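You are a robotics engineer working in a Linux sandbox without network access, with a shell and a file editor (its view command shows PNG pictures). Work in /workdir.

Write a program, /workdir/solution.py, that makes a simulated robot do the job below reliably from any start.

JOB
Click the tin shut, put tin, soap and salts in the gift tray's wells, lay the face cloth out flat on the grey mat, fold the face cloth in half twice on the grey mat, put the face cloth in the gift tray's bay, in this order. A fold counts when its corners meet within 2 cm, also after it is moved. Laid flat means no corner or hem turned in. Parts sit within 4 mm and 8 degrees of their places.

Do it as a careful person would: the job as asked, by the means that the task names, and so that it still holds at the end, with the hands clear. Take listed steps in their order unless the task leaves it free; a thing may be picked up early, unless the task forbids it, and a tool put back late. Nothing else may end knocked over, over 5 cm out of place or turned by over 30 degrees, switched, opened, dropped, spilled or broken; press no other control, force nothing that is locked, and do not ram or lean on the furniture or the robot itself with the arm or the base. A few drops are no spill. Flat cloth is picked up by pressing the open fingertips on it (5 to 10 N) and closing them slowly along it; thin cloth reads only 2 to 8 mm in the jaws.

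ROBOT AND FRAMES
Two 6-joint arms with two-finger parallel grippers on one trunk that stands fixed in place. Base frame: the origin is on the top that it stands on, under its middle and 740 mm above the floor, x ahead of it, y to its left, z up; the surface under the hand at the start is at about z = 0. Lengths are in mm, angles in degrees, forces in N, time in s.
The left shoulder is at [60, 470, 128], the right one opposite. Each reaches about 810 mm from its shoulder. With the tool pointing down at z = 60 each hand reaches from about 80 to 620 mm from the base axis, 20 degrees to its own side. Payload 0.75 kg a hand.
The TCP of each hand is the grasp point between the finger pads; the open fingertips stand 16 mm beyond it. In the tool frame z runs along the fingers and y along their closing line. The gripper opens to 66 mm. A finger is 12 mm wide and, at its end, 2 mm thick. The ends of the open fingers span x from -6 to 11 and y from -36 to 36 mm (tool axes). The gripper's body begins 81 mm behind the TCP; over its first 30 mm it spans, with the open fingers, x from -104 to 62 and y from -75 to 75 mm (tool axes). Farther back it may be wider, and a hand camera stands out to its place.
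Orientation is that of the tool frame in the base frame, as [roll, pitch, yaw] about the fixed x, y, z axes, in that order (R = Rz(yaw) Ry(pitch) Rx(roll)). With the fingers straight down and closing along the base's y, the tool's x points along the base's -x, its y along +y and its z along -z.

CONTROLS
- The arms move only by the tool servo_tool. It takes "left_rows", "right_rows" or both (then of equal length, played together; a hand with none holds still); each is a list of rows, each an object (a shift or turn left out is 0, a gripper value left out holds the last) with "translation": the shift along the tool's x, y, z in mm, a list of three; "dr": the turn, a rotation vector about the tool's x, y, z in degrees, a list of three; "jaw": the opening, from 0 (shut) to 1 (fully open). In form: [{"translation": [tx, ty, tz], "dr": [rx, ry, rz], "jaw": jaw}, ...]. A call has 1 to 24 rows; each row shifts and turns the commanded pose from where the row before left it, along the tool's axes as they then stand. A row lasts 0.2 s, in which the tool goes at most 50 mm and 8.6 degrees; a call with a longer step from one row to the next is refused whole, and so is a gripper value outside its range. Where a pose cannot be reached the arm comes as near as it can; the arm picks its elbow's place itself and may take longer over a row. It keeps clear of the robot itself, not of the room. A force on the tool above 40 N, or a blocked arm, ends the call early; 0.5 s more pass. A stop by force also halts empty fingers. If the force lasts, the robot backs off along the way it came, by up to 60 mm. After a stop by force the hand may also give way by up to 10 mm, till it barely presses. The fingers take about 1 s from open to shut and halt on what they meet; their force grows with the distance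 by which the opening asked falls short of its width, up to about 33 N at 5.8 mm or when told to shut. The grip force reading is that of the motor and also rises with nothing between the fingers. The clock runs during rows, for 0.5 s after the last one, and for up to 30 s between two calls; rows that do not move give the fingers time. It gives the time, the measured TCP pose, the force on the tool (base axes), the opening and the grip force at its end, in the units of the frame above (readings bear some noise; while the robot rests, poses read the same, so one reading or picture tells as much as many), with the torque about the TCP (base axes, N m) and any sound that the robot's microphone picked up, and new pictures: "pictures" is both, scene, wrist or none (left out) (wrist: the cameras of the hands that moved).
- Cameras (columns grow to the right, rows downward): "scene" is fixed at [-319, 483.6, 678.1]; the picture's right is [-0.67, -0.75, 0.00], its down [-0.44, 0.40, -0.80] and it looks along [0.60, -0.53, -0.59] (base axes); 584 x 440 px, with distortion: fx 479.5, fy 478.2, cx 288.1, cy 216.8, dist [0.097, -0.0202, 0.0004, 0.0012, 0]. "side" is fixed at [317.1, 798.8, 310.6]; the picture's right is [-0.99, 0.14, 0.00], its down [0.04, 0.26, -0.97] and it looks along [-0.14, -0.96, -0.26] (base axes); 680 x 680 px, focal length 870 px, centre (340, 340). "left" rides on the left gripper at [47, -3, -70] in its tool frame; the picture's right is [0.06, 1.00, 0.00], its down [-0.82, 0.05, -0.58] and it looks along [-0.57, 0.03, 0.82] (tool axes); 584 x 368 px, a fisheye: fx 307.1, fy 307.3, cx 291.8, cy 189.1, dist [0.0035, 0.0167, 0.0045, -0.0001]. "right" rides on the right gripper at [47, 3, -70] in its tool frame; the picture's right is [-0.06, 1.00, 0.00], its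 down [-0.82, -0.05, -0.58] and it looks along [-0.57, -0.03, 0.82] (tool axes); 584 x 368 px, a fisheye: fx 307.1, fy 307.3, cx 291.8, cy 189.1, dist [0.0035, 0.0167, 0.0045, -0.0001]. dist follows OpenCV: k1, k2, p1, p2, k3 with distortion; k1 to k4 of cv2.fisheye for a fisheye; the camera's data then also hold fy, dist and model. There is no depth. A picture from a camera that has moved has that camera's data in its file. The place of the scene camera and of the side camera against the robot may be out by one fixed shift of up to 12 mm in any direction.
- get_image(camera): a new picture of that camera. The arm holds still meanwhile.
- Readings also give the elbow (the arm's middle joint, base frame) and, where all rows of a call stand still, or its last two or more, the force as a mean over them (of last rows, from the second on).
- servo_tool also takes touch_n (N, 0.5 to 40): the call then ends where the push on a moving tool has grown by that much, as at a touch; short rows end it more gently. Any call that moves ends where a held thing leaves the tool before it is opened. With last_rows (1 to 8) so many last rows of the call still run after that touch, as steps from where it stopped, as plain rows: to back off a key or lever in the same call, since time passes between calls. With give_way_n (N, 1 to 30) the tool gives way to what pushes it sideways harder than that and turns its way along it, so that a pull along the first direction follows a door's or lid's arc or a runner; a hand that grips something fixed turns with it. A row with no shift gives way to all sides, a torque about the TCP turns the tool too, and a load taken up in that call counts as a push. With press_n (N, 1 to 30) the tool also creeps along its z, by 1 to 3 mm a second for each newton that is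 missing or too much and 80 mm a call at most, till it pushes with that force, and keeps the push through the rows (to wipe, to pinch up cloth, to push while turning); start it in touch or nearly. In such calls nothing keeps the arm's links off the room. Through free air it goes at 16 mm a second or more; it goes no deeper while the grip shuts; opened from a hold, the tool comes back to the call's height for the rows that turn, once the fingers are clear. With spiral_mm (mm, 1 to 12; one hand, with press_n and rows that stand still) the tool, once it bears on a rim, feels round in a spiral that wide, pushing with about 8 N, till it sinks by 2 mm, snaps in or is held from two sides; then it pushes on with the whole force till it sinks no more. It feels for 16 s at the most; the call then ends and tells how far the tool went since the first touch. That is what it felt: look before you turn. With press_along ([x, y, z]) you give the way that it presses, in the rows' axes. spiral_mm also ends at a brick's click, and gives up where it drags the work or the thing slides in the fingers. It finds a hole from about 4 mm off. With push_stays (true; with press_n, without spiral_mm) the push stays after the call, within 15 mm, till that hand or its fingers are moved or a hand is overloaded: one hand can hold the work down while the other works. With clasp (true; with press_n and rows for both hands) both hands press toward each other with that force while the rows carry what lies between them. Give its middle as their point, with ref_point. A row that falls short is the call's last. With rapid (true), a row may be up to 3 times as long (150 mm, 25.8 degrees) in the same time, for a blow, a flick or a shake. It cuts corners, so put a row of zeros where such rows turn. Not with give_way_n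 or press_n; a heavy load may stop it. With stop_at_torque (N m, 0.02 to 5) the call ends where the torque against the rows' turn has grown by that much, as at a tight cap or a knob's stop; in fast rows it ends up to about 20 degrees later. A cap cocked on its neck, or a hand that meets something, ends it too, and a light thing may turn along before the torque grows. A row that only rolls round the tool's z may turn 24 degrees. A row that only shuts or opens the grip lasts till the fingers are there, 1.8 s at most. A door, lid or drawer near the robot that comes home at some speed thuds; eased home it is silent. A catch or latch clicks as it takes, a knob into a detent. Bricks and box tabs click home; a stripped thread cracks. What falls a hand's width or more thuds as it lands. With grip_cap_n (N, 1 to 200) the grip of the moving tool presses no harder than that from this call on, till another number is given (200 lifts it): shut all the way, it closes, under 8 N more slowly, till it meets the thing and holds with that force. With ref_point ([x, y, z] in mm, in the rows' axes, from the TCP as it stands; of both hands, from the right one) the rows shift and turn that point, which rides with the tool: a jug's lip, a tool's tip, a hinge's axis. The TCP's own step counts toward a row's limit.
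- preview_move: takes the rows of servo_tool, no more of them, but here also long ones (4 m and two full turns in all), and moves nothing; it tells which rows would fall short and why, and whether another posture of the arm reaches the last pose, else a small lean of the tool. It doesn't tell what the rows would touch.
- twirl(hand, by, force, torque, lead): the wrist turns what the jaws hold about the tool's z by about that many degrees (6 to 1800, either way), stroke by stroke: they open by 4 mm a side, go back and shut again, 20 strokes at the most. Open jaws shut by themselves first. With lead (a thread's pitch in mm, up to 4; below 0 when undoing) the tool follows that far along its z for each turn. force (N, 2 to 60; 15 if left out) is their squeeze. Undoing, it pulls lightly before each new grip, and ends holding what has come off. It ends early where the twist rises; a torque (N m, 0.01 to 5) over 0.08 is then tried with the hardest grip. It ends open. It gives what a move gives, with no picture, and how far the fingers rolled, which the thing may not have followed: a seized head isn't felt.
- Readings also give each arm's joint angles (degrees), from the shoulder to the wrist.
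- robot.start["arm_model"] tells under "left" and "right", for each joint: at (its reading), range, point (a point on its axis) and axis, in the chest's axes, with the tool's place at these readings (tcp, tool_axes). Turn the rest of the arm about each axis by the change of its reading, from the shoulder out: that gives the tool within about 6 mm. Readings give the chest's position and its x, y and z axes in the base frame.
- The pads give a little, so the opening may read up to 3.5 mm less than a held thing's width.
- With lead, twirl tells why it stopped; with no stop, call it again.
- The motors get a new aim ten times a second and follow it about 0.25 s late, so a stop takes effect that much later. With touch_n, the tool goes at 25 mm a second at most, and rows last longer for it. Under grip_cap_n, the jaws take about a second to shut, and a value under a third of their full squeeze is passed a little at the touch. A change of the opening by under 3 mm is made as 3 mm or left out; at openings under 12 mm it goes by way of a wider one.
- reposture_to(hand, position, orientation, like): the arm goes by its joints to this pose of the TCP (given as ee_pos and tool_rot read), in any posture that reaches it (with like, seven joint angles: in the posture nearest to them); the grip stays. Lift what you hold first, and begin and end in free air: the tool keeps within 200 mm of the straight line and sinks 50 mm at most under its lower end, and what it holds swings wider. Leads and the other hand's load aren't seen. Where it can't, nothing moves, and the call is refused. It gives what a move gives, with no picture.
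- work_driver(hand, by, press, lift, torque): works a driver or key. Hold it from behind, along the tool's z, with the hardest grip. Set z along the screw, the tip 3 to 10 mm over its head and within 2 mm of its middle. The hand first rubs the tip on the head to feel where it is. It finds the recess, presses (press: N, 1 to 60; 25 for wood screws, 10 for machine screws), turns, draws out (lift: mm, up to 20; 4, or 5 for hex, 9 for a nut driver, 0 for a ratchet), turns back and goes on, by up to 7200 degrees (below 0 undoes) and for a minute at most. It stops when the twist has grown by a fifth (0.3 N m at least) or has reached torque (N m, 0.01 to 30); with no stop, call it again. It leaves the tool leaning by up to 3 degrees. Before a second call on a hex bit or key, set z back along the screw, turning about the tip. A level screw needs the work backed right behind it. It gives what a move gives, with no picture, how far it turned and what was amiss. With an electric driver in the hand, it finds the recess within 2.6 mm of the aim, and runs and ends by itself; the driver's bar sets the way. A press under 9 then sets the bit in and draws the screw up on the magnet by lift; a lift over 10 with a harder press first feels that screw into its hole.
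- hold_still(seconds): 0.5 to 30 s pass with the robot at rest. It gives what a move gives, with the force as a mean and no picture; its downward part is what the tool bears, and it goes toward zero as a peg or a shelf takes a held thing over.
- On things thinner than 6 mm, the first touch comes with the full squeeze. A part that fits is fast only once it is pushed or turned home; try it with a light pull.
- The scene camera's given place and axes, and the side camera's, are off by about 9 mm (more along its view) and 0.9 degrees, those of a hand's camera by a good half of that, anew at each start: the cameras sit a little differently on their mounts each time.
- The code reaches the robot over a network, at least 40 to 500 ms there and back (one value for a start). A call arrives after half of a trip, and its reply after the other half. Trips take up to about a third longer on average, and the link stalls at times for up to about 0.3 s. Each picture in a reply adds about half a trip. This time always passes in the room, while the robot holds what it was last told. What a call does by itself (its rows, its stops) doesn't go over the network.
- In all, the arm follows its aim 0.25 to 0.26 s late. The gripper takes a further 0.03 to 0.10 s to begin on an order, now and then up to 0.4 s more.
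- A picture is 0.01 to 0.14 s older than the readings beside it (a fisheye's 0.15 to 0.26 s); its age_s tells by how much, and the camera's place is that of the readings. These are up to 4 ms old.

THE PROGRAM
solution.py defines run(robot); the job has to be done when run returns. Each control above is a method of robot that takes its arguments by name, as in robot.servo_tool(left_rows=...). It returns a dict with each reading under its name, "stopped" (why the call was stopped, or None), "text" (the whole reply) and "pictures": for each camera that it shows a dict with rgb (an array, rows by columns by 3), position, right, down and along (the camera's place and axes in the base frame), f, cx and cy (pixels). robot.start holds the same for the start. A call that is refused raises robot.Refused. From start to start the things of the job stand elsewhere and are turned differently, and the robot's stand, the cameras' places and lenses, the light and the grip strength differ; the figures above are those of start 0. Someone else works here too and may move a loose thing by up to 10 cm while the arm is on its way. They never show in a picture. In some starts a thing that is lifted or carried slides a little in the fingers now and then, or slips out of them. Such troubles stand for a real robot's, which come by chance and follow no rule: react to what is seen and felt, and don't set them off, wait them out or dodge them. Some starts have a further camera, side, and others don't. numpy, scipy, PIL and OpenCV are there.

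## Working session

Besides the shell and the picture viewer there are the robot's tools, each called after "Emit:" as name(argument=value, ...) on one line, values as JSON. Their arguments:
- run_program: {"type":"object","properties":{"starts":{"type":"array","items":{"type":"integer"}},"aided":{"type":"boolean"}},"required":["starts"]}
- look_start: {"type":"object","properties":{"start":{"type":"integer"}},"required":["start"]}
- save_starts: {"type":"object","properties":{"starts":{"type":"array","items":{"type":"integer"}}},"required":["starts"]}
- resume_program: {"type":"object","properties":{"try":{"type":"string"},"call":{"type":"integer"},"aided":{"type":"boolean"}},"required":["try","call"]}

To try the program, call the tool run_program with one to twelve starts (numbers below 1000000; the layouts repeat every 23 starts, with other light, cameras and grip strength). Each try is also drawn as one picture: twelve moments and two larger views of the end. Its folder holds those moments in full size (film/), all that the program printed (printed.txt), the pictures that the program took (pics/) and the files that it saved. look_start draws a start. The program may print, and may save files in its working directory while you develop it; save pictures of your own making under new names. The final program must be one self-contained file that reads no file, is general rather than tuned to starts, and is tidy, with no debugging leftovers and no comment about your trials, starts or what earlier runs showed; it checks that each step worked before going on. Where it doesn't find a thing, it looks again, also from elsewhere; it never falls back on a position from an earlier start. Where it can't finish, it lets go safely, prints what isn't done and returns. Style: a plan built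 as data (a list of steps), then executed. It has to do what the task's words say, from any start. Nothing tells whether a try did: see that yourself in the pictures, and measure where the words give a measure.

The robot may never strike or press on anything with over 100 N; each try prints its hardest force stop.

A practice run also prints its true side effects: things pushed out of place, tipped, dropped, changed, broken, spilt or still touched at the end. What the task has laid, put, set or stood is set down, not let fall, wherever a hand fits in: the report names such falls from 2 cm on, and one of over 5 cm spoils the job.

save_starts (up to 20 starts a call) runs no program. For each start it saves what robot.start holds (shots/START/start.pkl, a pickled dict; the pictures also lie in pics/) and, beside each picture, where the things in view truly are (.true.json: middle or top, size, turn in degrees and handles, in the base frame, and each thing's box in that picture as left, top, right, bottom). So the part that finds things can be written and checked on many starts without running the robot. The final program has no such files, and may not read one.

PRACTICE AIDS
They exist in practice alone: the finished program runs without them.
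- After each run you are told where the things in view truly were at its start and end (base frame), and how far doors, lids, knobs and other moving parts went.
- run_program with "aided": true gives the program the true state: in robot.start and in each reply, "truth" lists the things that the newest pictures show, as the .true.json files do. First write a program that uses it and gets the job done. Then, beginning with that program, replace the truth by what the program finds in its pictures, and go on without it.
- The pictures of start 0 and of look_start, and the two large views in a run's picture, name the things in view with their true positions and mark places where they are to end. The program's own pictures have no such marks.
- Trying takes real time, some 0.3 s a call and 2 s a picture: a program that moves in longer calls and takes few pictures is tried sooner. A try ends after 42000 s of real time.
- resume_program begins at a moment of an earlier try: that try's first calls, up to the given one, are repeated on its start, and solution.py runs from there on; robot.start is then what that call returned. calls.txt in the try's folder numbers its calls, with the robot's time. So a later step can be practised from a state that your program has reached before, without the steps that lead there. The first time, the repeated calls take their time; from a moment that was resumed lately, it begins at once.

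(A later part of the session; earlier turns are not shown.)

```bash
cd /workdir && cat src/d_world.py src/e_cloth_view.py
```

```text
# ---------------------------------------------------------------- looking and calibrating

HAND_POINTS = np.array([[x, y, z] for x, y, z in (
    (3, -36, 12), (3, 36, 12), (3, -50, -45), (3, 50, -45), (25, -75, -85), (25, 75, -85), (-25, -75, -85),
    (-25, 75, -85), (62, 0, -85), (-104, -25, -95), (-104, 25, -95), (-104, 0, -140), (0, 0, -140), (0, 0, -200))])


def room_for_hand(pose, bases):
    """How far a hand at this pose stays from the mast and the arms' bases."""
    points = carry(tool_frame(pose), HAND_POINTS)
    mast = norm(points[:, :2] + np.outer(np.maximum(points[:, 2] - 80, 0), [0.3, 0]))
    room = (mast - np.where(points[:, 2] < 95, 50, 25)).min()
    for base in bases:
        room = min(room, (norm(points[:, :2] - base) - np.where(points[:, 2] < 25, 112, 65)).min())
    return room


class Sighting:
    """A shape seen by a hand's camera, with the arm's readings at that moment."""

    def __init__(self, arm, thing, fit, play):
        self.arm, self.thing, self.local = arm, thing, fit.local
        self.joints, self.read = arm.joints, arm.read
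        spread = 0.36 * np.linalg.inv(fit.information + np.diag([1e-3] * 3 + [1e-2] * 3))
        spread += np.diag(np.repeat(play, 3) ** 2)
        self.whiten = np.linalg.cholesky(np.linalg.inv(spread)).T


class World:
    """Where tray and mat are, and the arms' calibration against them."""

    def __init__(self, rig):
        self.rig = rig
        self.arms = (rig.left, rig.right)
        self.places = {}
        self.sightings = []

    @property
    def tray(self):
        return self.places[TRAY]

    @property
    def mat(self):
        return self.places[MAT]

    def can_stand(self, arm, pose, room=15):
        return room_for_hand(pose, [other.base for other in self.arms]) > room and arm.reaches(pose)

    def headroom(self, pose):
        """How far the hand's body stays above the tray and the filled wells."""
        points = carry(inverse(self.tray) @ tool_frame(pose), HAND_POINTS[2:])
        tops = np.where(outside_box(points, (0, 0), TRAY_SIZE) < 12, TRAY_TOP, 0.0)
        tops[outside_box(points, (0, TIN_WELL[1]), (186, 60)) < 18] = 68
        return (points[:, 2] - tops).min()

    def rest_pose(self, arm):
        """Out of the other arm's way, high over the table."""
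        point = arm.base + [210, -0.1 * arm.base[1]]
        return stance(point, 220, arm.outward(point))

    def park(self, arm, **options):
        rest = self.rest_pose(arm)
        if norm(arm.goal[:3] - rest[:3]) > 5 and not self.travel(arm, rest, **options):
            free = stance(arm.goal[:2] + [60, 0], arm.goal[2] + 80, arm.goal[3])
            if not (self.rig.go(arm, free, speed=80) and self.travel(arm, rest, **options)):
                raise Trouble("the " + arm.side + " arm is held up")

    def travel(self, arm, pose, height=110, speed=220, **options):
        """Go to a pose by way of a safe height."""
        path = [pose]
        if norm(pose[:2] - arm.goal[:2]) > 30:
            if pose[2] < height:
                path.insert(0, shifted(pose, up=height - pose[2]))
            if arm.goal[2] < height:
                path.insert(0, shifted(arm.goal, up=height - arm.goal[2]))
        return self.rig.go(arm, *path, speed=speed, **options)

    def vantage(self, arm, target, distance, twist, tilt, aim):
        """A pose near the wished one whose camera sees `target` at the angle `aim` from the fingers' line."""
        wishes = sorted(((abs(more) / 30 + abs(lean) / 8 + (1 - near) * 14, more, lean, near)
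                         for more in range(-150, 151, 30) for lean in (-16, -8, 0, 8, 16, 32, 48)
                         for near in (1.0, 0.9, 0.8)))
        for _, more, lean, near in wishes:
            yaw = arm.outward(target) + twist + more
            pose = stance((0, 0), 0, yaw, heading(yaw) * (tilt + lean))
            tool = tool_frame(pose)
            sight = tool[:3, :3] @ turn([0, -aim, 0])[:, 2]
            pose[:3] += raised(target, 0) - sight * distance * near - carry(tool, arm.mount[:3, 3])
            if pose[2] > 100 and abs(tilt + lean) < 40 and self.can_stand(arm, pose, 40):
                return pose
        return None

    def camera(self, arm):
        """The arm's newest picture, placed by the calibration."""
        camera = Camera(self.rig.reply["pictures"][arm.side])
        camera.place = arm.true_tool() @ arm.mount
        return camera

    def look(self, arm, target, distance, twist, tilt, aim=30):
        """A picture of the target by that arm's camera, or None if it cannot get there."""
        pose = self.vantage(arm, target, distance, twist, tilt, aim)
        if pose is None:
            return None
        other = self.arms[arm is self.arms[0]]
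        if norm(other.goal[:2] - pose[:2]) < 330:
            self.park(other)
        self.travel(arm, pose, rest=2, jaw=FULL_GAP, pictures="wrist")
        return self.camera(arm)

    def clear_for(self, thing, camera):
        """The pixels in which nothing known hides the thing's edges."""
        clear = clear_mask(camera.rgb) & ~ndimage.binary_dilation(cloth_mask(camera.rgb), iterations=4)
        if thing is MAT and TRAY in self.places:
            clear &= ~box_mask(camera, self.tray, TRAY_SIZE, TRAY_TOP, 15)
        return clear

    def level(self, place):
        return flat_frame(place[0, 3], place[1, 3], bearing(place[:, 0]))

    def discover(self, arm, thing, spots, part):
        """Search the table for a thing, from one spot after another."""
        for spot, twist in spots:
            for _ in range(2):
                camera = self.look(arm, spot, 430, twist, -28)
                if camera is None:
                    break
                fit = thing.find(camera, self.clear_for(thing, camera))
                if thing.trusts(fit, part):
                    self.places[thing] = self.level(camera.place @ fit.local)
                    self.note(arm, thing, fit)
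                    return True
                if not thing.trusts(fit, 0.2):
                    break
                spot = (camera.place @ fit.local)[:2, 3]
        return False

    def note(self, arm, thing, fit):
        self.sightings.append(Sighting(arm, thing, fit, (0.1, 0.05) if thing is None else (0.7, 0.15)))
        self.adjust()

    def sight(self, arm, thing, camera):
        """Add the picture's view of a thing that is already known to the calibration."""
        clear = self.clear_for(thing, camera)
        fit = max((thing.fit(camera, self.places[thing], reach, clear) for reach in (8, 24)),
                  key=lambda fit: fit.agreed)
        if thing.trusts(fit, 0.25) and norm((camera.place @ fit.local - self.places[thing])[:3, 3]) < 45:
            self.note(arm, thing, fit)
            return True
        return False

    def follow_tray(self, camera, hidden=False, search=False):
        """Update the tray's place from a picture; False if the picture does not bear it out."""
        clear = clear_mask(camera.rgb) & ~ndimage.binary_dilation(cloth_mask(camera.rgb) | hidden, iterations=4)
        fits = [TRAY.fit(camera, self.tray, reach, clear, True) for reach in (8, 24)]
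        if search and max(fit.share for fit in fits) < 0.5:
            fits += [TRAY.fit(camera, place, 12, clear, True) for place in TRAY.search(camera, clear)]
        for fit in sorted(fits, key=lambda fit: -fit.agreed * fit.share):
            place = self.level(camera.place @ fit.local)
            share, agreed = (0.3, 25) if norm((place - self.tray)[:2, 3]) < 8 else (0.5, 70)
            print("   tray", fit.agreed, "%.2f" % fit.share, (inverse(self.tray) @ place)[:2, 3])  # DEBUG
            if fit.share > share and fit.agreed > agreed:
                self.places[TRAY] = place
                return True
        return False

    def sight_fingers(self, arm, camera):
        """Tie the camera to the fingertips that it sees."""
        fit = finger_edges(arm.gap).fit(camera, camera.place @ inverse(arm.mount), 8, np.ones(camera.rgb.shape[:2]))
        if fit.share > 0.8:
            self.note(arm, None, fit)

    def adjust(self):
        """Fit joint offsets, camera mounts and the things' places to all sightings."""
        things = list(self.places)
        priors = np.tile([1.0, 0.7, 0.7, 2.5, 2.5, 2.5, 5, 5, 5, 0.5, 0.5, 0.5], 2)

        def unpack(values):
            arms = {arm: (part[:6], arm.given_mount @ nudge(part[6:]))
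                    for arm, part in zip(self.arms, values[:24].reshape(2, 12))}
            places = {thing: self.places[thing] @ flat_frame(*part)
                      for thing, part in zip(things, values[24:].reshape(-1, 3))}
            return arms, places

        def misses(values):
            arms, places = unpack(values)
            rows = [values[:24] / priors]
            for seen in self.sightings:
                offsets, mount = arms[seen.arm]
                expected = inverse(mount)
                if seen.thing is not None:
                    expected = expected @ inverse(seen.arm.correction(seen.joints, offsets) @ seen.read)
                    expected = expected @ places[seen.thing]
                miss = expected @ inverse(seen.local)
                rows.append(seen.whiten @ np.r_[miss[:3, 3], turn_of(miss[:3, :3])])
            return np.concatenate(rows)

        mounts = [inverse(arm.given_mount) @ arm.mount for arm in self.arms]
        values = [np.r_[arm.offsets, mount[:3, 3], turn_of(mount[:3, :3])] for arm, mount in zip(self.arms, mounts)]
        solved = least_squares(misses, np.concatenate(values + [np.zeros(3 * len(things))]),
                               loss="soft_l1", f_scale=2.0, max_nfev=12, ftol=1e-3)
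        arms, self.places = unpack(solved.x)
        for arm, (offsets, mount) in arms.items():
            before = arm.pose()
            arm.offsets, arm.mount = offsets, mount
            arm.goal = arm.goal + arm.pose() - before
        print("   adjust", len(self.sightings), "chi %.2f" % np.abs(solved.fun).mean(), np.abs(solved.fun).max().round(1), solved.x[:24], self.tray[:2, 3])  # DEBUG

    def survey(self):
        """Find tray and mat, and calibrate each arm on several views of them."""
        left, right = self.arms
        self.rig.move({arm: [self.rest_pose(arm)] for arm in self.arms}, speed=220, jaw=FULL_GAP)
        if not self.discover(left, TRAY, [((260, 170), 90), ((260, 20), 150), ((200, 280), -150), ((400, 170), 150),
                                          ((150, 120), 150)], 0.45):
            raise Trouble("the gift tray was not found")
        for distance, twist, tilt in ((350, 150, -25), (260, 60, -5), (240, -30, 0), (330, -130, -15)):
            camera = self.look(left, self.tray[:2, 3], distance, twist, tilt)
            if camera is not None and self.sight(left, TRAY, camera) and tilt >= -5:
                camera.place = left.true_tool() @ left.mount
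                self.sight_fingers(left, camera)
        if not self.discover(right, MAT, [((190, -170), -150), ((190, -170), 150), ((300, -250), -150),
                                          ((250, -50), -150), ((250, -350), 150)], 0.5):
            raise Trouble("the grey mat was not found")
        between = (self.tray[:2, 3] + self.mat[:2, 3]) / 2
        for arm, target, distance, twist, tilt in (
                (right, self.mat[:2, 3], 370, -60, -20), (right, between, 350, 0, 10),
                (right, self.mat[:2, 3], 400, 60, -20), (right, self.mat[:2, 3], 310, 150, -5),
                (left, between, 380, -150, -35), (left, self.mat[:2, 3], 370, 0, 12)):
            camera = self.look(arm, target, distance, twist, tilt)
            for thing in (MAT, TRAY) if camera is not None else ():
                self.sight(arm, thing, camera)
                camera.place = arm.true_tool() @ arm.mount
            if camera is not None and arm is right and tilt >= -5:
                self.sight_fingers(arm, camera)


# ---------------------------------------------------------------- the cloth in pictures

CLOTH_SIDE, CLOTH_HEIGHT = 280.0, 3.0


def fit_line(points):
    """A point on the best line, its direction (first point to last) and the points' scatter."""
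    middle = points.mean(0)
    _, spread, axes = np.linalg.svd(points - middle, full_matrices=False)
    return middle, axes[0] * np.sign(axes[0] @ (points[-1] - points[0])), spread[1] / math.sqrt(len(points))


def meeting(point_a, way_a, point_b, way_b):
    return point_a + way_a * ((point_b - point_a) @ across(way_b)) / (way_a @ across(way_b) + 1e-9)


class Corner:
    """A corner of the cloth's outline; `flaw` is small for a true corner that lies flat."""

    def __init__(self, point, inward, angle, flaw):
        self.point, self.inward, self.angle, self.flaw = point, inward, angle, flaw

    def inside(self, depth):
        return self.point + depth * heading(self.inward)


def outside_polygon(points, polygon):
    """How far each point lies outside a polygon; below 0 inside it."""
    polygon = np.asarray(polygon, np.float32)
    return np.array([-cv2.pointPolygonTest(polygon, (float(x), float(y)), True) for x, y in points])


class Sheet:
    """The four-sided figure that fits an outline. Its corners: far right, far left, near left, near right."""

    def __init__(self, outline):
        corners = cv2.boxPoints(cv2.minAreaRect(outline.astype(np.float32))).astype(float)
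        corners = np.array(sorted(corners, key=lambda corner: (bearing(corner - corners.mean(0)) + 90) % 360))
        for reach in (16, 6, 4):
            lines = [self.edge(outline, a, b, reach) for a, b in zip(corners, np.roll(corners, -1, 0))]
            corners = np.array([meeting(*lines[k - 1], *lines[k]) for k in range(4)])
        self.corners, self.middle = corners, corners.mean(0)
        self.sides = norm(np.roll(corners, -1, 0) - corners)
        self.ahead = unit(corners[0] + corners[1] - corners[2] - corners[3])
        self.size = np.array([self.sides[1::2].mean(), self.sides[::2].mean()])
        self.misfit = max(np.abs(outside_polygon(outline, corners)).max(), outside_polygon(corners, outline).max() - 2)

    @staticmethod
    def edge(outline, start, end, reach):
        way = unit(end - start)
        share = (outline - start) @ way / norm(end - start)
        near = (np.abs((outline - start) @ across(way)) < reach) & (np.abs(share - 0.5) < 0.44)
        return fit_line(outline[near][np.argsort(share[near])])[:2] if near.sum() > 12 else (start, way)

    def corner(self, index):
        return Corner(self.corners[index], bearing(self.middle - self.corners[index]), 90.0, 0.0)


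class ClothView:
    """The cloth's outline on the table, anticlockwise in steps of 2 mm, from one picture."""

    STEP = 2.0

    def __init__(self, camera, z=CLOTH_HEIGHT):
        self.camera = camera
        self.outline, self.open = np.zeros((0, 2)), np.zeros(0, bool)
        labels, count = ndimage.label(cloth_mask(camera.rgb))
        patches = []
        for label in np.flatnonzero(np.bincount(labels.ravel())[1:] > 300) + 1:
            middle = camera.on_plane(np.argwhere(labels == label).mean(0)[::-1], z)
            if -120 < middle[0] < 620 and abs(middle[1]) < 750:
                patches.append(labels == label)
        self.mask = ndimage.binary_fill_holes(max(patches, key=np.sum)) if patches else None
        if patches:
            self.trace(z)

    def trace(self, z):
        fine = cv2.resize(cv2.GaussianBlur(self.mask.astype(np.float32), (0, 0), 0.6), None, fx=3, fy=3)
        contours, _ = cv2.findContours((fine > 0.5).astype(np.uint8), cv2.RETR_EXTERNAL, cv2.CHAIN_APPROX_NONE)
        pixels = ndimage.gaussian_filter1d((max(contours, key=len)[:, 0] - 1) / 3, 2, axis=0, mode="wrap")
        points = self.camera.on_plane(pixels, z)[:, :2]
        free = sample(clear_mask(self.camera.rgb, 3).astype(np.uint8), pixels, 0) > 0
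        if cv2.contourArea(points.astype(np.float32), True) < 0:
            points, free = points[::-1], free[::-1]
        along = np.r_[0, np.cumsum(np.minimum(norm(np.diff(points, axis=0)), 10))]
        marks = np.arange(0, along[-1], self.STEP)
        self.outline = np.stack([np.interp(marks, along, values) for values in points.T], -1)
        self.open = np.interp(marks, along, free) > 0.99

    @property
    def whole(self):
        return len(self.open) > 0 and self.open.mean() > 0.99

    @property
    def area(self):
        return cv2.contourArea(self.outline.astype(np.float32)) if len(self.outline) else 0.0

    @property
    def middle(self):
        moments = cv2.moments(self.outline.astype(np.float32))
        return np.array([moments["m10"], moments["m01"]]) / moments["m00"]

    def front(self, way, depth):
        """The point `depth` inside the outline, straight that way from its middle."""
        ray = self.middle + np.outer(np.arange(0, 260, 2.0), way)
        return ray[max(np.flatnonzero(outside_polygon(ray, self.outline) < -depth), default=0)]

    def full_square(self):
        """The corners of the square that the cloth would cover if it lay open."""
        best = (-1.0, None)
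        for angle in range(90):
            axes = np.array([heading(angle), heading(angle + 90)])
            local = self.outline @ axes.T
            ends = np.array([np.percentile(local, 2, 0) + CLOTH_SIDE / 2, np.percentile(local, 98, 0) - CLOTH_SIDE / 2])
            for x, y in np.ndindex(2, 2):
                centre = np.array([ends[x, 0], ends[y, 1]])
                score = np.exp(-(outside_box(local, centre, (CLOTH_SIDE, CLOTH_SIDE)) / 4) ** 2).sum()
                if score > best[0]:
                    best = (score, box_corners(centre, (CLOTH_SIDE, CLOTH_SIDE)) @ axes)
        return best[1]

    def corners(self, leg=34):
        """The outline's sharp corners, the best first."""
        count, far, near = len(self.outline), round(leg / self.STEP), 3
        if count < 4 * far:
            return []
        before, after = (unit(np.roll(self.outline, shift, 0) - self.outline) for shift in (7, -7))
        bend = np.where((across(after) * before).sum(1) > 0, (before * after).sum(1), -1)
        found = []
        for index in np.flatnonzero((bend > -0.62) & (bend == ndimage.maximum_filter1d(bend, 13, mode="wrap"))):
            legs = [(index + way * np.arange(near, far + 1)) % count for way in (-1, 1)]
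            if not self.open[(index + np.arange(-10, 11)) % count].all():
                continue
            legs = [leg[np.logical_and.accumulate(self.open[leg])] for leg in legs]
            (point_a, way_a, scatter_a), (point_b, way_b, scatter_b) = (fit_line(self.outline[leg]) for leg in legs)
            point = meeting(point_a, way_a, point_b, way_b)
            angle = math.degrees(math.acos(np.clip(way_a @ way_b, -1, 1)))
            flaw = abs(angle - 90) / 10 + scatter_a + scatter_b + norm(self.outline - point).min() / 2
            found.append(Corner(point, bearing(way_a + way_b), angle, flaw))
        return sorted(found, key=lambda corner: corner.flaw)
```

```bash
cd /workdir && cat src/h_hands.py src/i_folder.py dev/tell.py dev/e11.py dev/logwrap.py dev/build.sh
```

```text
# ---------------------------------------------------------------- cloth moves

class Hands:
    """The ways of looking at, sliding, pinching and laying cloth."""

    VIEWS = ((470, 150, -20), (520, -150, -20), (520, 90, -20), (540, -90, -20), (540, 0, -20))

    def __init__(self, world):
        self.world, self.rig = world, world.rig
        self.left, self.right = world.arms

    def glance(self, arm, point, distance, twist, tilt, height):
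        """The cloth in two pictures from one pose, the fingers open and shut, each filling in the other."""
        self.world.park(self.left if arm is self.right else self.right)
        camera = self.world.look(arm, point, distance, twist, tilt, 25)
        if camera is None:
            return None
        self.rig.stay([arm], 6, jaw=0, pictures="wrist")
        shut = self.world.camera(arm)
        darker = cv2.GaussianBlur(brightness(camera.rgb) - brightness(shut.rgb), (0, 0), 1.5) > 30
        hidden = ndimage.binary_dilation(ndimage.binary_opening(darker, iterations=2), iterations=4)
        shut.rgb = np.where(hidden[..., None], camera.rgb, shut.rgb)
        return ClothView(shut, height)

    def view(self, arm, point, height=CLOTH_HEIGHT, scale=1.0):
        """The most complete view that can be had of the cloth near a point; None if it does not show."""
        best = None
        for distance, twist, tilt in self.VIEWS:
            view = self.glance(arm, point, distance * scale, twist, tilt, height)
            if view is None or view.area < 3000:
                if best is None and view is not None:
                    return None
                continue
            print("   view", view.middle, "area %.2f" % (view.area / CLOTH_SIDE ** 2), "open %.2f" % view.open.mean())  # DEBUG
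            best = view if best is None or view.open.mean() > best.open.mean() else best
            if view.whole:
                break
            point = view.middle
        return best

    def fits(self, arm, pose):
        return self.world.headroom(pose) > 6 and self.world.can_stand(arm, pose, 20)

    def leaned(self, arm, pose, axis=None, most=45):
        """The pose with the least added lean that suits the arm, along `axis` if given; None if there is none."""
        ways = [heading(arm.outward(pose) + more) for more in (0, 45, -45, 90, -90, 135, -135, 180)]
        for lean in range(0, most + 1, 3):
            for way in (ways if axis is None else [axis, -axis])[:None if lean else 1]:
                candidate = pose + np.r_[0, 0, 0, 0, way * lean]
                if self.fits(arm, candidate):
                    return candidate
        return None

    def reach(self, arm, pose, axis=None):
        found = self.leaned(arm, pose, axis)
        if found is None:
            print("! unreachable", arm.side, pose)  # DEBUG
            raise Trouble("the face cloth is out of the " + arm.side + " hand's reach")
        return found

    def come_down(self, poses, gap, height):
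        """Bring the fingertips from above to `height` over their poses."""
        if len(poses) == 1:
            self.world.park(self.left if self.right in poses else self.right)
        return all(self.world.travel(arm, self.reach(arm, shifted(pose, up=60)), jaw=gap, rest=0)
                   for arm, pose in sorted(poses.items(), key=lambda item: item[0] is self.left)) and all(
            self.rig.move({arm: [shifted(pose, up=up)] for arm, pose in poses.items()}, speed=70, rest=0)
            for up in (height + 8, height))

    def rise(self, arms, jaw=None):
        self.rig.move({arm: [self.leaned(arm, shifted(arm.goal, up=50)) if self.fits(arm, arm.goal)
                             else shifted(arm.goal, up=50)] for arm in arms}, speed=120, rest=0, jaw=jaw)

    def slide(self, strokes, force=4.0):
        """Press shut fingertips on the cloth and draw it along; `strokes` gives each arm's first and last point."""
        ends = {}
        for arm, points in strokes.items():
            side = 1 if arm is self.right else -1
            ends[arm] = [self.reach(arm, stance(point, 0, 90 * side, (-6, 8 * side)) if len(strokes) > 1
                                    else stance(point, 0, arm.outward(np.mean(points, 0)))) for point in points]
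        if self.come_down({arm: first for arm, (first, _) in ends.items()}, 0, 9):
            count = int(np.clip(max(norm((last - first)[:2]) for first, last in ends.values()) / 18, 3, 16))
            shares = np.r_[np.arange(1, count + 1) / count, 1]
            self.rig.play({arm: [None] * 7 + [shifted(first + (last - first) * share, up=9) for share in shares]
                           for arm, (first, last) in ends.items()}, press_n=force)
        self.rise(strokes)

    def pinch(self, grips, height=8.0, force=6.0, gap=64.0):
        """Press the open fingertips on the cloth and close them along it; True if every hand holds some."""
        if self.come_down(grips, gap, height):
            self.rig.stay(grips, 11, jaw=[gap] * 7 + [gap * 2 / 3, gap / 3, 0], press_n=force)
        print("!  gaps", [arm.gap for arm in grips])  # DEBUG
        return self.holds(grips)

    def holds(self, arms):
        return all(2.5 < arm.gap < 40 for arm in arms)

    @staticmethod
    def laying(end, way, run, lean):
        """The poses by which hanging cloth is drawn out along `way`; the fingers point back at the end."""
        shares = np.array([-0.05, 0.0, 0.2, 0.4, 0.6, 0.8, 1.0])
        heights = np.array([175, 150, 108, 72, 42, 20, 18]) + end[2] - 18
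        return [np.r_[end[:2] + way * run * (share - 1), height, end[3], end[4:] - way * lean * np.clip(share / 0.8, 0, 1)]
                for share, height in zip(shares, heights)]

    def carry(self, paths, speed):
        return self.rig.move(paths, speed=speed) and self.holds(paths)

    def let_go(self, arms, gap):
        """Open the jaws and draw the fingers back along their own line."""
        self.rig.stay(arms, 3, jaw=gap)
        backs = {arm: arm.goal - np.r_[45 * tool_frame(arm.goal)[:3, 2], 0, 0, 0] for arm in arms}
        self.rig.move({arm: [back, shifted(back, up=45)] for arm, back in backs.items()}, speed=90, rest=0)


# ---------------------------------------------------------------- laying out, folding and packing the cloth

class Folder:
    """The steps with the face cloth."""

    FIRST_BIAS, FIRST_RUN, FIRST_LEAN = -8.0, 170, 40
    SECOND_BIAS, SECOND_RUN, SECOND_LEAN = (0.0, 0.0), 220, 35

    def __init__(self, world, packer):
        self.world, self.packer, self.hands = world, packer, Hands(world)
        self.left, self.right = world.arms
        self.tray_home = self.goal = self.view = None

    # ------------------------------------------------------------ room on the mat

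    def tray_edge(self):
        """How far to the right the tray reaches."""
        return carry(self.world.tray, raised(box_corners((0, 0), TRAY_SIZE), 0))[:, 1].min()

    def make_room(self):
        """Choose the cloth's place on the mat, and slide the tray off it if need be."""
        mat, slack = self.world.mat[:2, 3], (np.array(MAT_SIZE) - CLOTH_SIDE) / 2 - 10
        self.goal = np.array([mat[0] + slack[0], np.clip(-195, mat[1] - slack[1], mat[1] + slack[1])])
        lack = self.goal[1] + CLOTH_SIDE / 2 + 15 - self.tray_edge()
        if lack > 0:
            self.tray_home = self.world.tray[:2, 3] if self.tray_home is None else self.tray_home
            self.packer.slide_tray(self.world.tray[:2, 3] + [0, lack + 25])

    def put_tray_back(self):
        if self.tray_home is not None:
            self.packer.slide_tray(self.tray_home)

    # ------------------------------------------------------------ seeing

    def find(self, point=None, height=CLOTH_HEIGHT, scale=1.0):
        """Look at the cloth where it is expected, else all over the table."""
        spots = [(self.right, self.goal + offset) for offset in ([80, -280], [0, 0], [220, -100], [120, -450])]
        spots += [(self.left, self.world.tray[:2, 3]), (self.left, np.array([400.0, 150.0]))]
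        for arm, spot in ([] if point is None else [(self.right, point)]) + spots:
            self.view = self.hands.view(arm, spot, height, scale)
            if self.view is not None:
                return self.view
            scale = 1.0
        raise Trouble("the face cloth could not be found")

    def lies_flat(self):
        sheet = Sheet(self.view.outline)
        print("!  sheet %.2f" % (self.view.area / CLOTH_SIDE ** 2), sheet.sides.round(), "%.1f" % sheet.misfit, self.view.whole, tell(self))  # DEBUG
        return self.view.whole and sheet.misfit < 8 and np.abs(sheet.sides - CLOTH_SIDE).max() < 12

    def goal_corners(self, inset=0.0):
        return np.roll(box_corners(self.goal, np.full(2, CLOTH_SIDE - 2 * inset)), -1, 0)

    def lies_in_place(self):
        sheet = Sheet(self.view.outline)
        return norm(sheet.corners - self.goal_corners()).max() < 25 and outside_box(
            carry(inverse(self.world.mat), raised(sheet.corners, 0)), (0, 0), MAT_SIZE).max() < 2

    # ------------------------------------------------------------ laying out

    def draw_out(self):
        """Draw the heap by its best corner to the far left of the mat."""
        end = self.goal + [200, 115]
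        corners = [corner for corner in self.view.corners() if corner.flaw < 6]
        print("   corners", [(c.point.round(), round(c.inward), round(float(c.flaw), 1)) for c in corners])  # DEBUG
        if corners:
            start = min(corners, key=lambda corner: corner.flaw + norm(corner.point - end) / 40).inside(22)
        else:
            start = self.view.front(unit(end - self.view.middle), 18)
        self.hands.slide({self.right: (start, end)})
        self.find(end + unit(start - end) * 150)

    def near_hem(self):
        """Two neighbouring corners, left and right, by which both hands can draw the cloth to its place."""
        corners = [corner for corner in self.view.corners() if corner.flaw < 6]
        print("   corners", [(c.point.round(), round(c.inward), round(float(c.flaw), 1)) for c in corners])  # DEBUG
        pairs = [(a, b) for a in corners for b in corners
                 if 200 < norm(a.point - b.point) < 295 and abs(wrap(bearing(a.point - b.point) - 90)) < 60
                 and (self.view.middle - a.point) @ across(b.point - a.point) > 0
                 and self.hands.leaned(self.left, stance(a.inside(24), 0, -90), most=30) is not None]
        return min(pairs, key=lambda pair: pair[0].flaw + pair[1].flaw, default=None)

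    def spread(self, hem):
        ends = self.goal_corners(17)
        self.hands.slide({self.left: (hem[0].inside(24), ends[2]), self.right: (hem[1].inside(24), ends[3])})
        self.find(self.goal)

    def free_run(self, start, way, most):
        """How far a fingertip can draw the cloth that way before it nears the tray, the robot or the wall."""
        for length in range(0, int(most), 10):
            point = start + way * (length + 10)
            if (point[0] > 530 and way[0] > 0 or point[0] < 110 and way[0] < 0
                    or point[1] > self.goal[1] + 115 and way[1] > 0 or point[1] < -580 and way[1] < 0
                    or not 175 < norm(point - self.right.base) < 660):
                return length
        return most

    def draw(self, way, length):
        start = self.view.front(way, 18)
        shift = way * self.free_run(start, way, length)
        print("!  draw", start.round(), shift.round())  # DEBUG
        self.hands.slide({self.right: (start, start + shift)})
        self.find(self.view.middle + shift)

    def unroll(self):
        """Draw the cloth away from what is turned under, which rolls out behind it."""
        square = self.view.full_square()
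        rim = np.vstack([line_edge(a, b, 10)[:, :2] for a, b in zip(square, np.roll(square, -1, 0))] + [square])
        lack = np.maximum(outside_polygon(rim, self.view.outline), 0.1)
        way = -unit(lack ** 2 @ (rim - square.mean(0)))
        length = 2 * lack.max() + 90
        short = length - self.free_run(self.view.front(way, 18), way, length)
        if short > 30:
            self.draw(-way, short)
        self.draw(way, length)

    def lay_flat(self):
        self.find()
        self.draw_out()
        spread = False
        for _ in range(8):
            flat, hem = self.lies_flat(), self.near_hem()
            if flat and self.lies_in_place():
                return
            if flat:
                sheet = Sheet(self.view.outline)
                shift = self.goal - sheet.middle
                if hem and (norm(shift) < 50 or unit(shift)[0] < -0.6):
                    self.spread((sheet.corner(2), sheet.corner(3)))
                else:
                    shift += [110, -15]
                    self.draw(unit(shift), norm(shift))
            elif hem and not spread:
                self.spread(hem)
                spread = True
            else:
                self.unroll()
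        raise Trouble("the face cloth would not lie flat")

    # ------------------------------------------------------------ folding

    def fold_once(self):
        """Lift the cloth's middle line by its ends and lay it over, so that the halves lie on each other."""
        hands, sheet = self.hands, Sheet(self.view.outline)
        way, side = sheet.ahead, across(sheet.ahead)
        grips, paths = {}, {}
        for arm, ends, inward in ((self.left, [1, 2], -side), (self.right, [0, 3], side)):
            point = sheet.corners[ends].mean(0) + way * self.FIRST_BIAS + inward * 16
            pose = stance(point, 0, bearing(inward), inward * 8)
            grips[arm] = hands.reach(arm, pose, inward)
            path = hands.laying(shifted(pose, way * 55, 18), way, self.FIRST_RUN, self.FIRST_LEAN)
            paths[arm] = [hands.reach(arm, step, inward) for step in [shifted(pose, up=35), shifted(pose, -way * 25, 110)] + path]
        done = hands.pinch(grips) and hands.carry(paths, 100)
        hands.let_go(grips, 22)
        self.find(sheet.middle, 8.0, 0.85)
        strip = Sheet(self.view.outline)
        print("!  strip", strip.sides.round(), "%.1f" % strip.misfit, tell(self))  # DEBUG
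        if not done or strip.misfit > 12 or strip.size[0] > 160 or not 265 < strip.size[1] < 297:
            raise Trouble("the first fold's corners do not meet")

def corners_now(rig,cam='side'):
    r=rig.robot
    o=r.get_image(camera=cam if cam in r.start['pictures'] else 'scene'); t=truth(o,'face cloth')
    if t is None: t=truth(r.get_image(camera='scene'),'face cloth')
    return t
def tell(F,way=None):
    t=corners_now(F.world.rig)
    if t is None: return 'unseen'
    C=np.array(t['own_corners']); print('   cloth',C.astype(int).tolist(),t['lies_open'],t['top_z'])
    D=norm(C[:,None,:2]-C[None,:,:2]); o=t['lies_open']
    if D.max()<120:
        a=np.array([0,1.]) if way is None else way; Q=(C[:,:2]-C[:,:2].mean(0))@np.array([a,-across(a)]).T
        return '<4:%.0f al%s ac%s z%s top%.0f>'%(D.max(),Q[:,0].round().astype(int),Q[:,1].round().astype(int),C[:,2].astype(int),t['top_z'])
    if max(D[1,2],D[0,3])<60: return '<2: %s %s>'%((C[2]-C[1]).astype(int),(C[3]-C[0]).astype(int))
    return '<%.2f %s>'%(o,norm(C-np.roll(C,-1,0)).round().astype(int))

STARTS=[0,1,3,4,5,6,7,8,9,11,12,15]
def run(robot):
    s,rig,W,L,R=quick(robot); v=STARTS.index(s)
    P=Packer(W); F=Folder(W,P); H=F.hands
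    rig.move({arm:[W.rest_pose(arm)] for arm in W.arms},speed=220,jaw=FULL_GAP)
    P.shut_tin()
    for p in (SHUT_TIN,SOAP,SALTS): P.fill_well(p)
    F.FIRST_BIAS=[-4,-9][v%2]; F.FIRST_RUN=[145,180][v//2%2]
    try:
        F.make_room(); F.lay_flat(); F.fold_once()
        strip=Sheet(F.view.outline); way=across(strip.ahead)
        pose=stance(strip.middle+strip.ahead*[0,22,-22][v%3],0,R.facing(strip.middle,bearing(strip.ahead),180))
        print('! v',F.FIRST_BIAS,F.FIRST_RUN,[0,22,-22][v%3])
        if not H.pinch({R:H.reach(R,pose,strip.ahead)},height=15): return
        for k,(run_,lean) in enumerate([[(190,25),(250,45)],[(190,45),(250,25)],[(250,35),(190,35)],[(290,45),(220,35)]][v//3]):
            for adv in range(100,-1,-10):
                path=[H.leaned(R,p,strip.ahead,20) for p in H.laying(shifted(pose,way*adv,24),way,run_,lean)]
                if all(p is not None for p in path): break
            else: print('! no path'); return
            up=[shifted(R.goal,up=40),shifted(pose,up=120)] if k==0 else [path[3],shifted(path[2],way*40,50)]
            if not H.carry({R:up+path[:1]},100): print('! lost'); return
            print('! hang',tell(F,way)) if k==0 else 0
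            if not H.carry({R:path[1:]},100): print('! lost'); return
            print('! lay',run_,lean,adv,tell(F,way))
        last=R.goal.copy(); H.let_go([R],34)
        F.find(last[:2]-way*60,14.,0.7); sq=Sheet(F.view.outline); print('! square',sq.sides.round(),'%.1f'%sq.misfit,tell(F,way))
        mode=[0,1,2,1,2,0,2,0,1,0,1,3][v]; edge=sq.corners[1:3].mean(0); way=across(sq.ahead)
        W.park(R); yaw=L.facing(edge,bearing(sq.ahead),180)
        if mode==0:
            g=last.copy(); g[3]=yaw; g=H.reach(L,g,sq.ahead); back=g-np.r_[50*tool_frame(g)[:3,2],0,0,0]
            W.travel(L,back,jaw=50,rest=2,pictures='wrist'); rig.go(L,g,speed=60,pictures='wrist'); rig.stay([L],4,jaw=0,pictures='wrist'); print('!  gap',L.gap)
        else:
            g=[0,stance(edge-way*22,0,yaw,-way*8),stance(edge-way*16,0,L.facing(edge,bearing(way),180),-way*8),stance(edge-way*38,0,yaw)][mode]
            H.pinch({L:H.reach(L,g)},height=24)
        g=L.goal.copy(); g[4:]=0
        if not H.carry({L:[H.reach(L,shifted(g,-way*a,z-g[2])) for a,z in ((5,55),(30,120),(40,185))]},90): print('! lost',mode); return
        print('! hangL',mode,tell(F,way))
        bay=carry(W.tray,raised(BAY_CENTRE,0))[:2]
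        for sg in sorted((1,-1),key=lambda sg: sg*W.tray[:2,0]@heading(L.outward(bay))):
            d=sg*W.tray[:2,0]; yaw=g[3]+wrap(bearing(d)-bearing(way)); tip=bay+d*58
            yaw=L.facing(tip,yaw)
            path=[H.leaned(L,p,None,20) for p in H.laying(stance(tip,32,yaw),d,200,35)]
            if all(p is not None for p in path): break
        else: print('! no bay path'); return
        if not H.carry({L:[shifted(path[0],up=25)]},120) or not H.carry({L:path},90): print('! lost'); return
        print('! laid',tell(F,d))
        H.let_go([L],34 if mode!=2 else 60)
        vw=H.view(L,bay,20.,0.7); sq=Sheet(vw.outline); print('! bay',sq.sides.round(),carry(inverse(W.tray),raised(sq.middle,0))[:2]-BAY_CENTRE,tell(F,d))
        F.put_tray_back()
    except Trouble as e: print('! trouble',e)


import pickle as _pickle, time as _time
np.set_printoptions(suppress=True, linewidth=200, precision=1)
class _Log:
    def __init__(s, robot):
        s._r = robot; s.start = robot.start; s.Refused = robot.Refused; s.n = 0
        s.f = open('log.pkl', 'wb'); s.t0 = _time.time(); s.note(dict(name='start', kw={}, out=robot.start))
    def note(s, rec):
        _pickle.dump(rec, s.f); s.f.flush()
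    def __getattr__(s, name):
        def call(**kw):
            out = getattr(s._r, name)(**kw); s.n += 1; s._last = out
            s.note(dict(name=name, kw=kw, out=out, wall=_time.time() - s.t0))
            if name != 'preview_move' and 'time_s' in out:
                line = '#%d t%.1f w%.0f' % (s.n, out['time_s'], _time.time() - s.t0)
                for h in ('left', 'right'):
                    if h + '_rows' in kw:
                        line += ' %s %s F%s g%.1f/%.0f' % (h[0].upper(), np.array(out[h + '_ee_pos']), np.array(out[h + '_ft_force']).round(0), out[h + '_finger_gap'], out[h + '_grasp_force'])
                extra = [l for l in out['text'].split('\n') if l and not l.startswith(('time_s', 'left_', 'right_', 'chest', 'left joints', 'right joints'))]
                print(line, list(out.get('pictures') or {}) or '', ' | '.join(extra)[:260], flush=True)
            else:
                print('#%d' % s.n, name, kw.get('camera', ''), flush=True)
            return out
        return call
def truth(reply, name):
    return next((t for t in reply.get('truth', []) if t['name'] == name), None)
_run = run
def run(robot):
    import sys, traceback
    real = sys.stdout; sys.stdout = open('trace.txt', 'w', buffering=1); log = _Log(robot)
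    try:
        return _run(log)
    except BaseException:
        traceback.print_exc(file=sys.stdout); raise
    finally:
        sys.stdout.close(); sys.stdout = real
        print('wall %.0f s' % (_time.time() - log.t0), '|', ' / '.join(l.strip() for l in open('trace.txt') if l.startswith('!'))[:1500])
#!/bin/bash
# usage: build.sh [experiment file]   (with logging wrapper)
cd /workdir
if [ -n "$1" ]; then cat src/[a-y]_*.py dev/cals.py "$@" dev/logwrap.py > solution.py; else cat src/[a-z]_*.py dev/logwrap.py > solution.py; fi
python3 -c "import ast;ast.parse(open('solution.py').read())"
```

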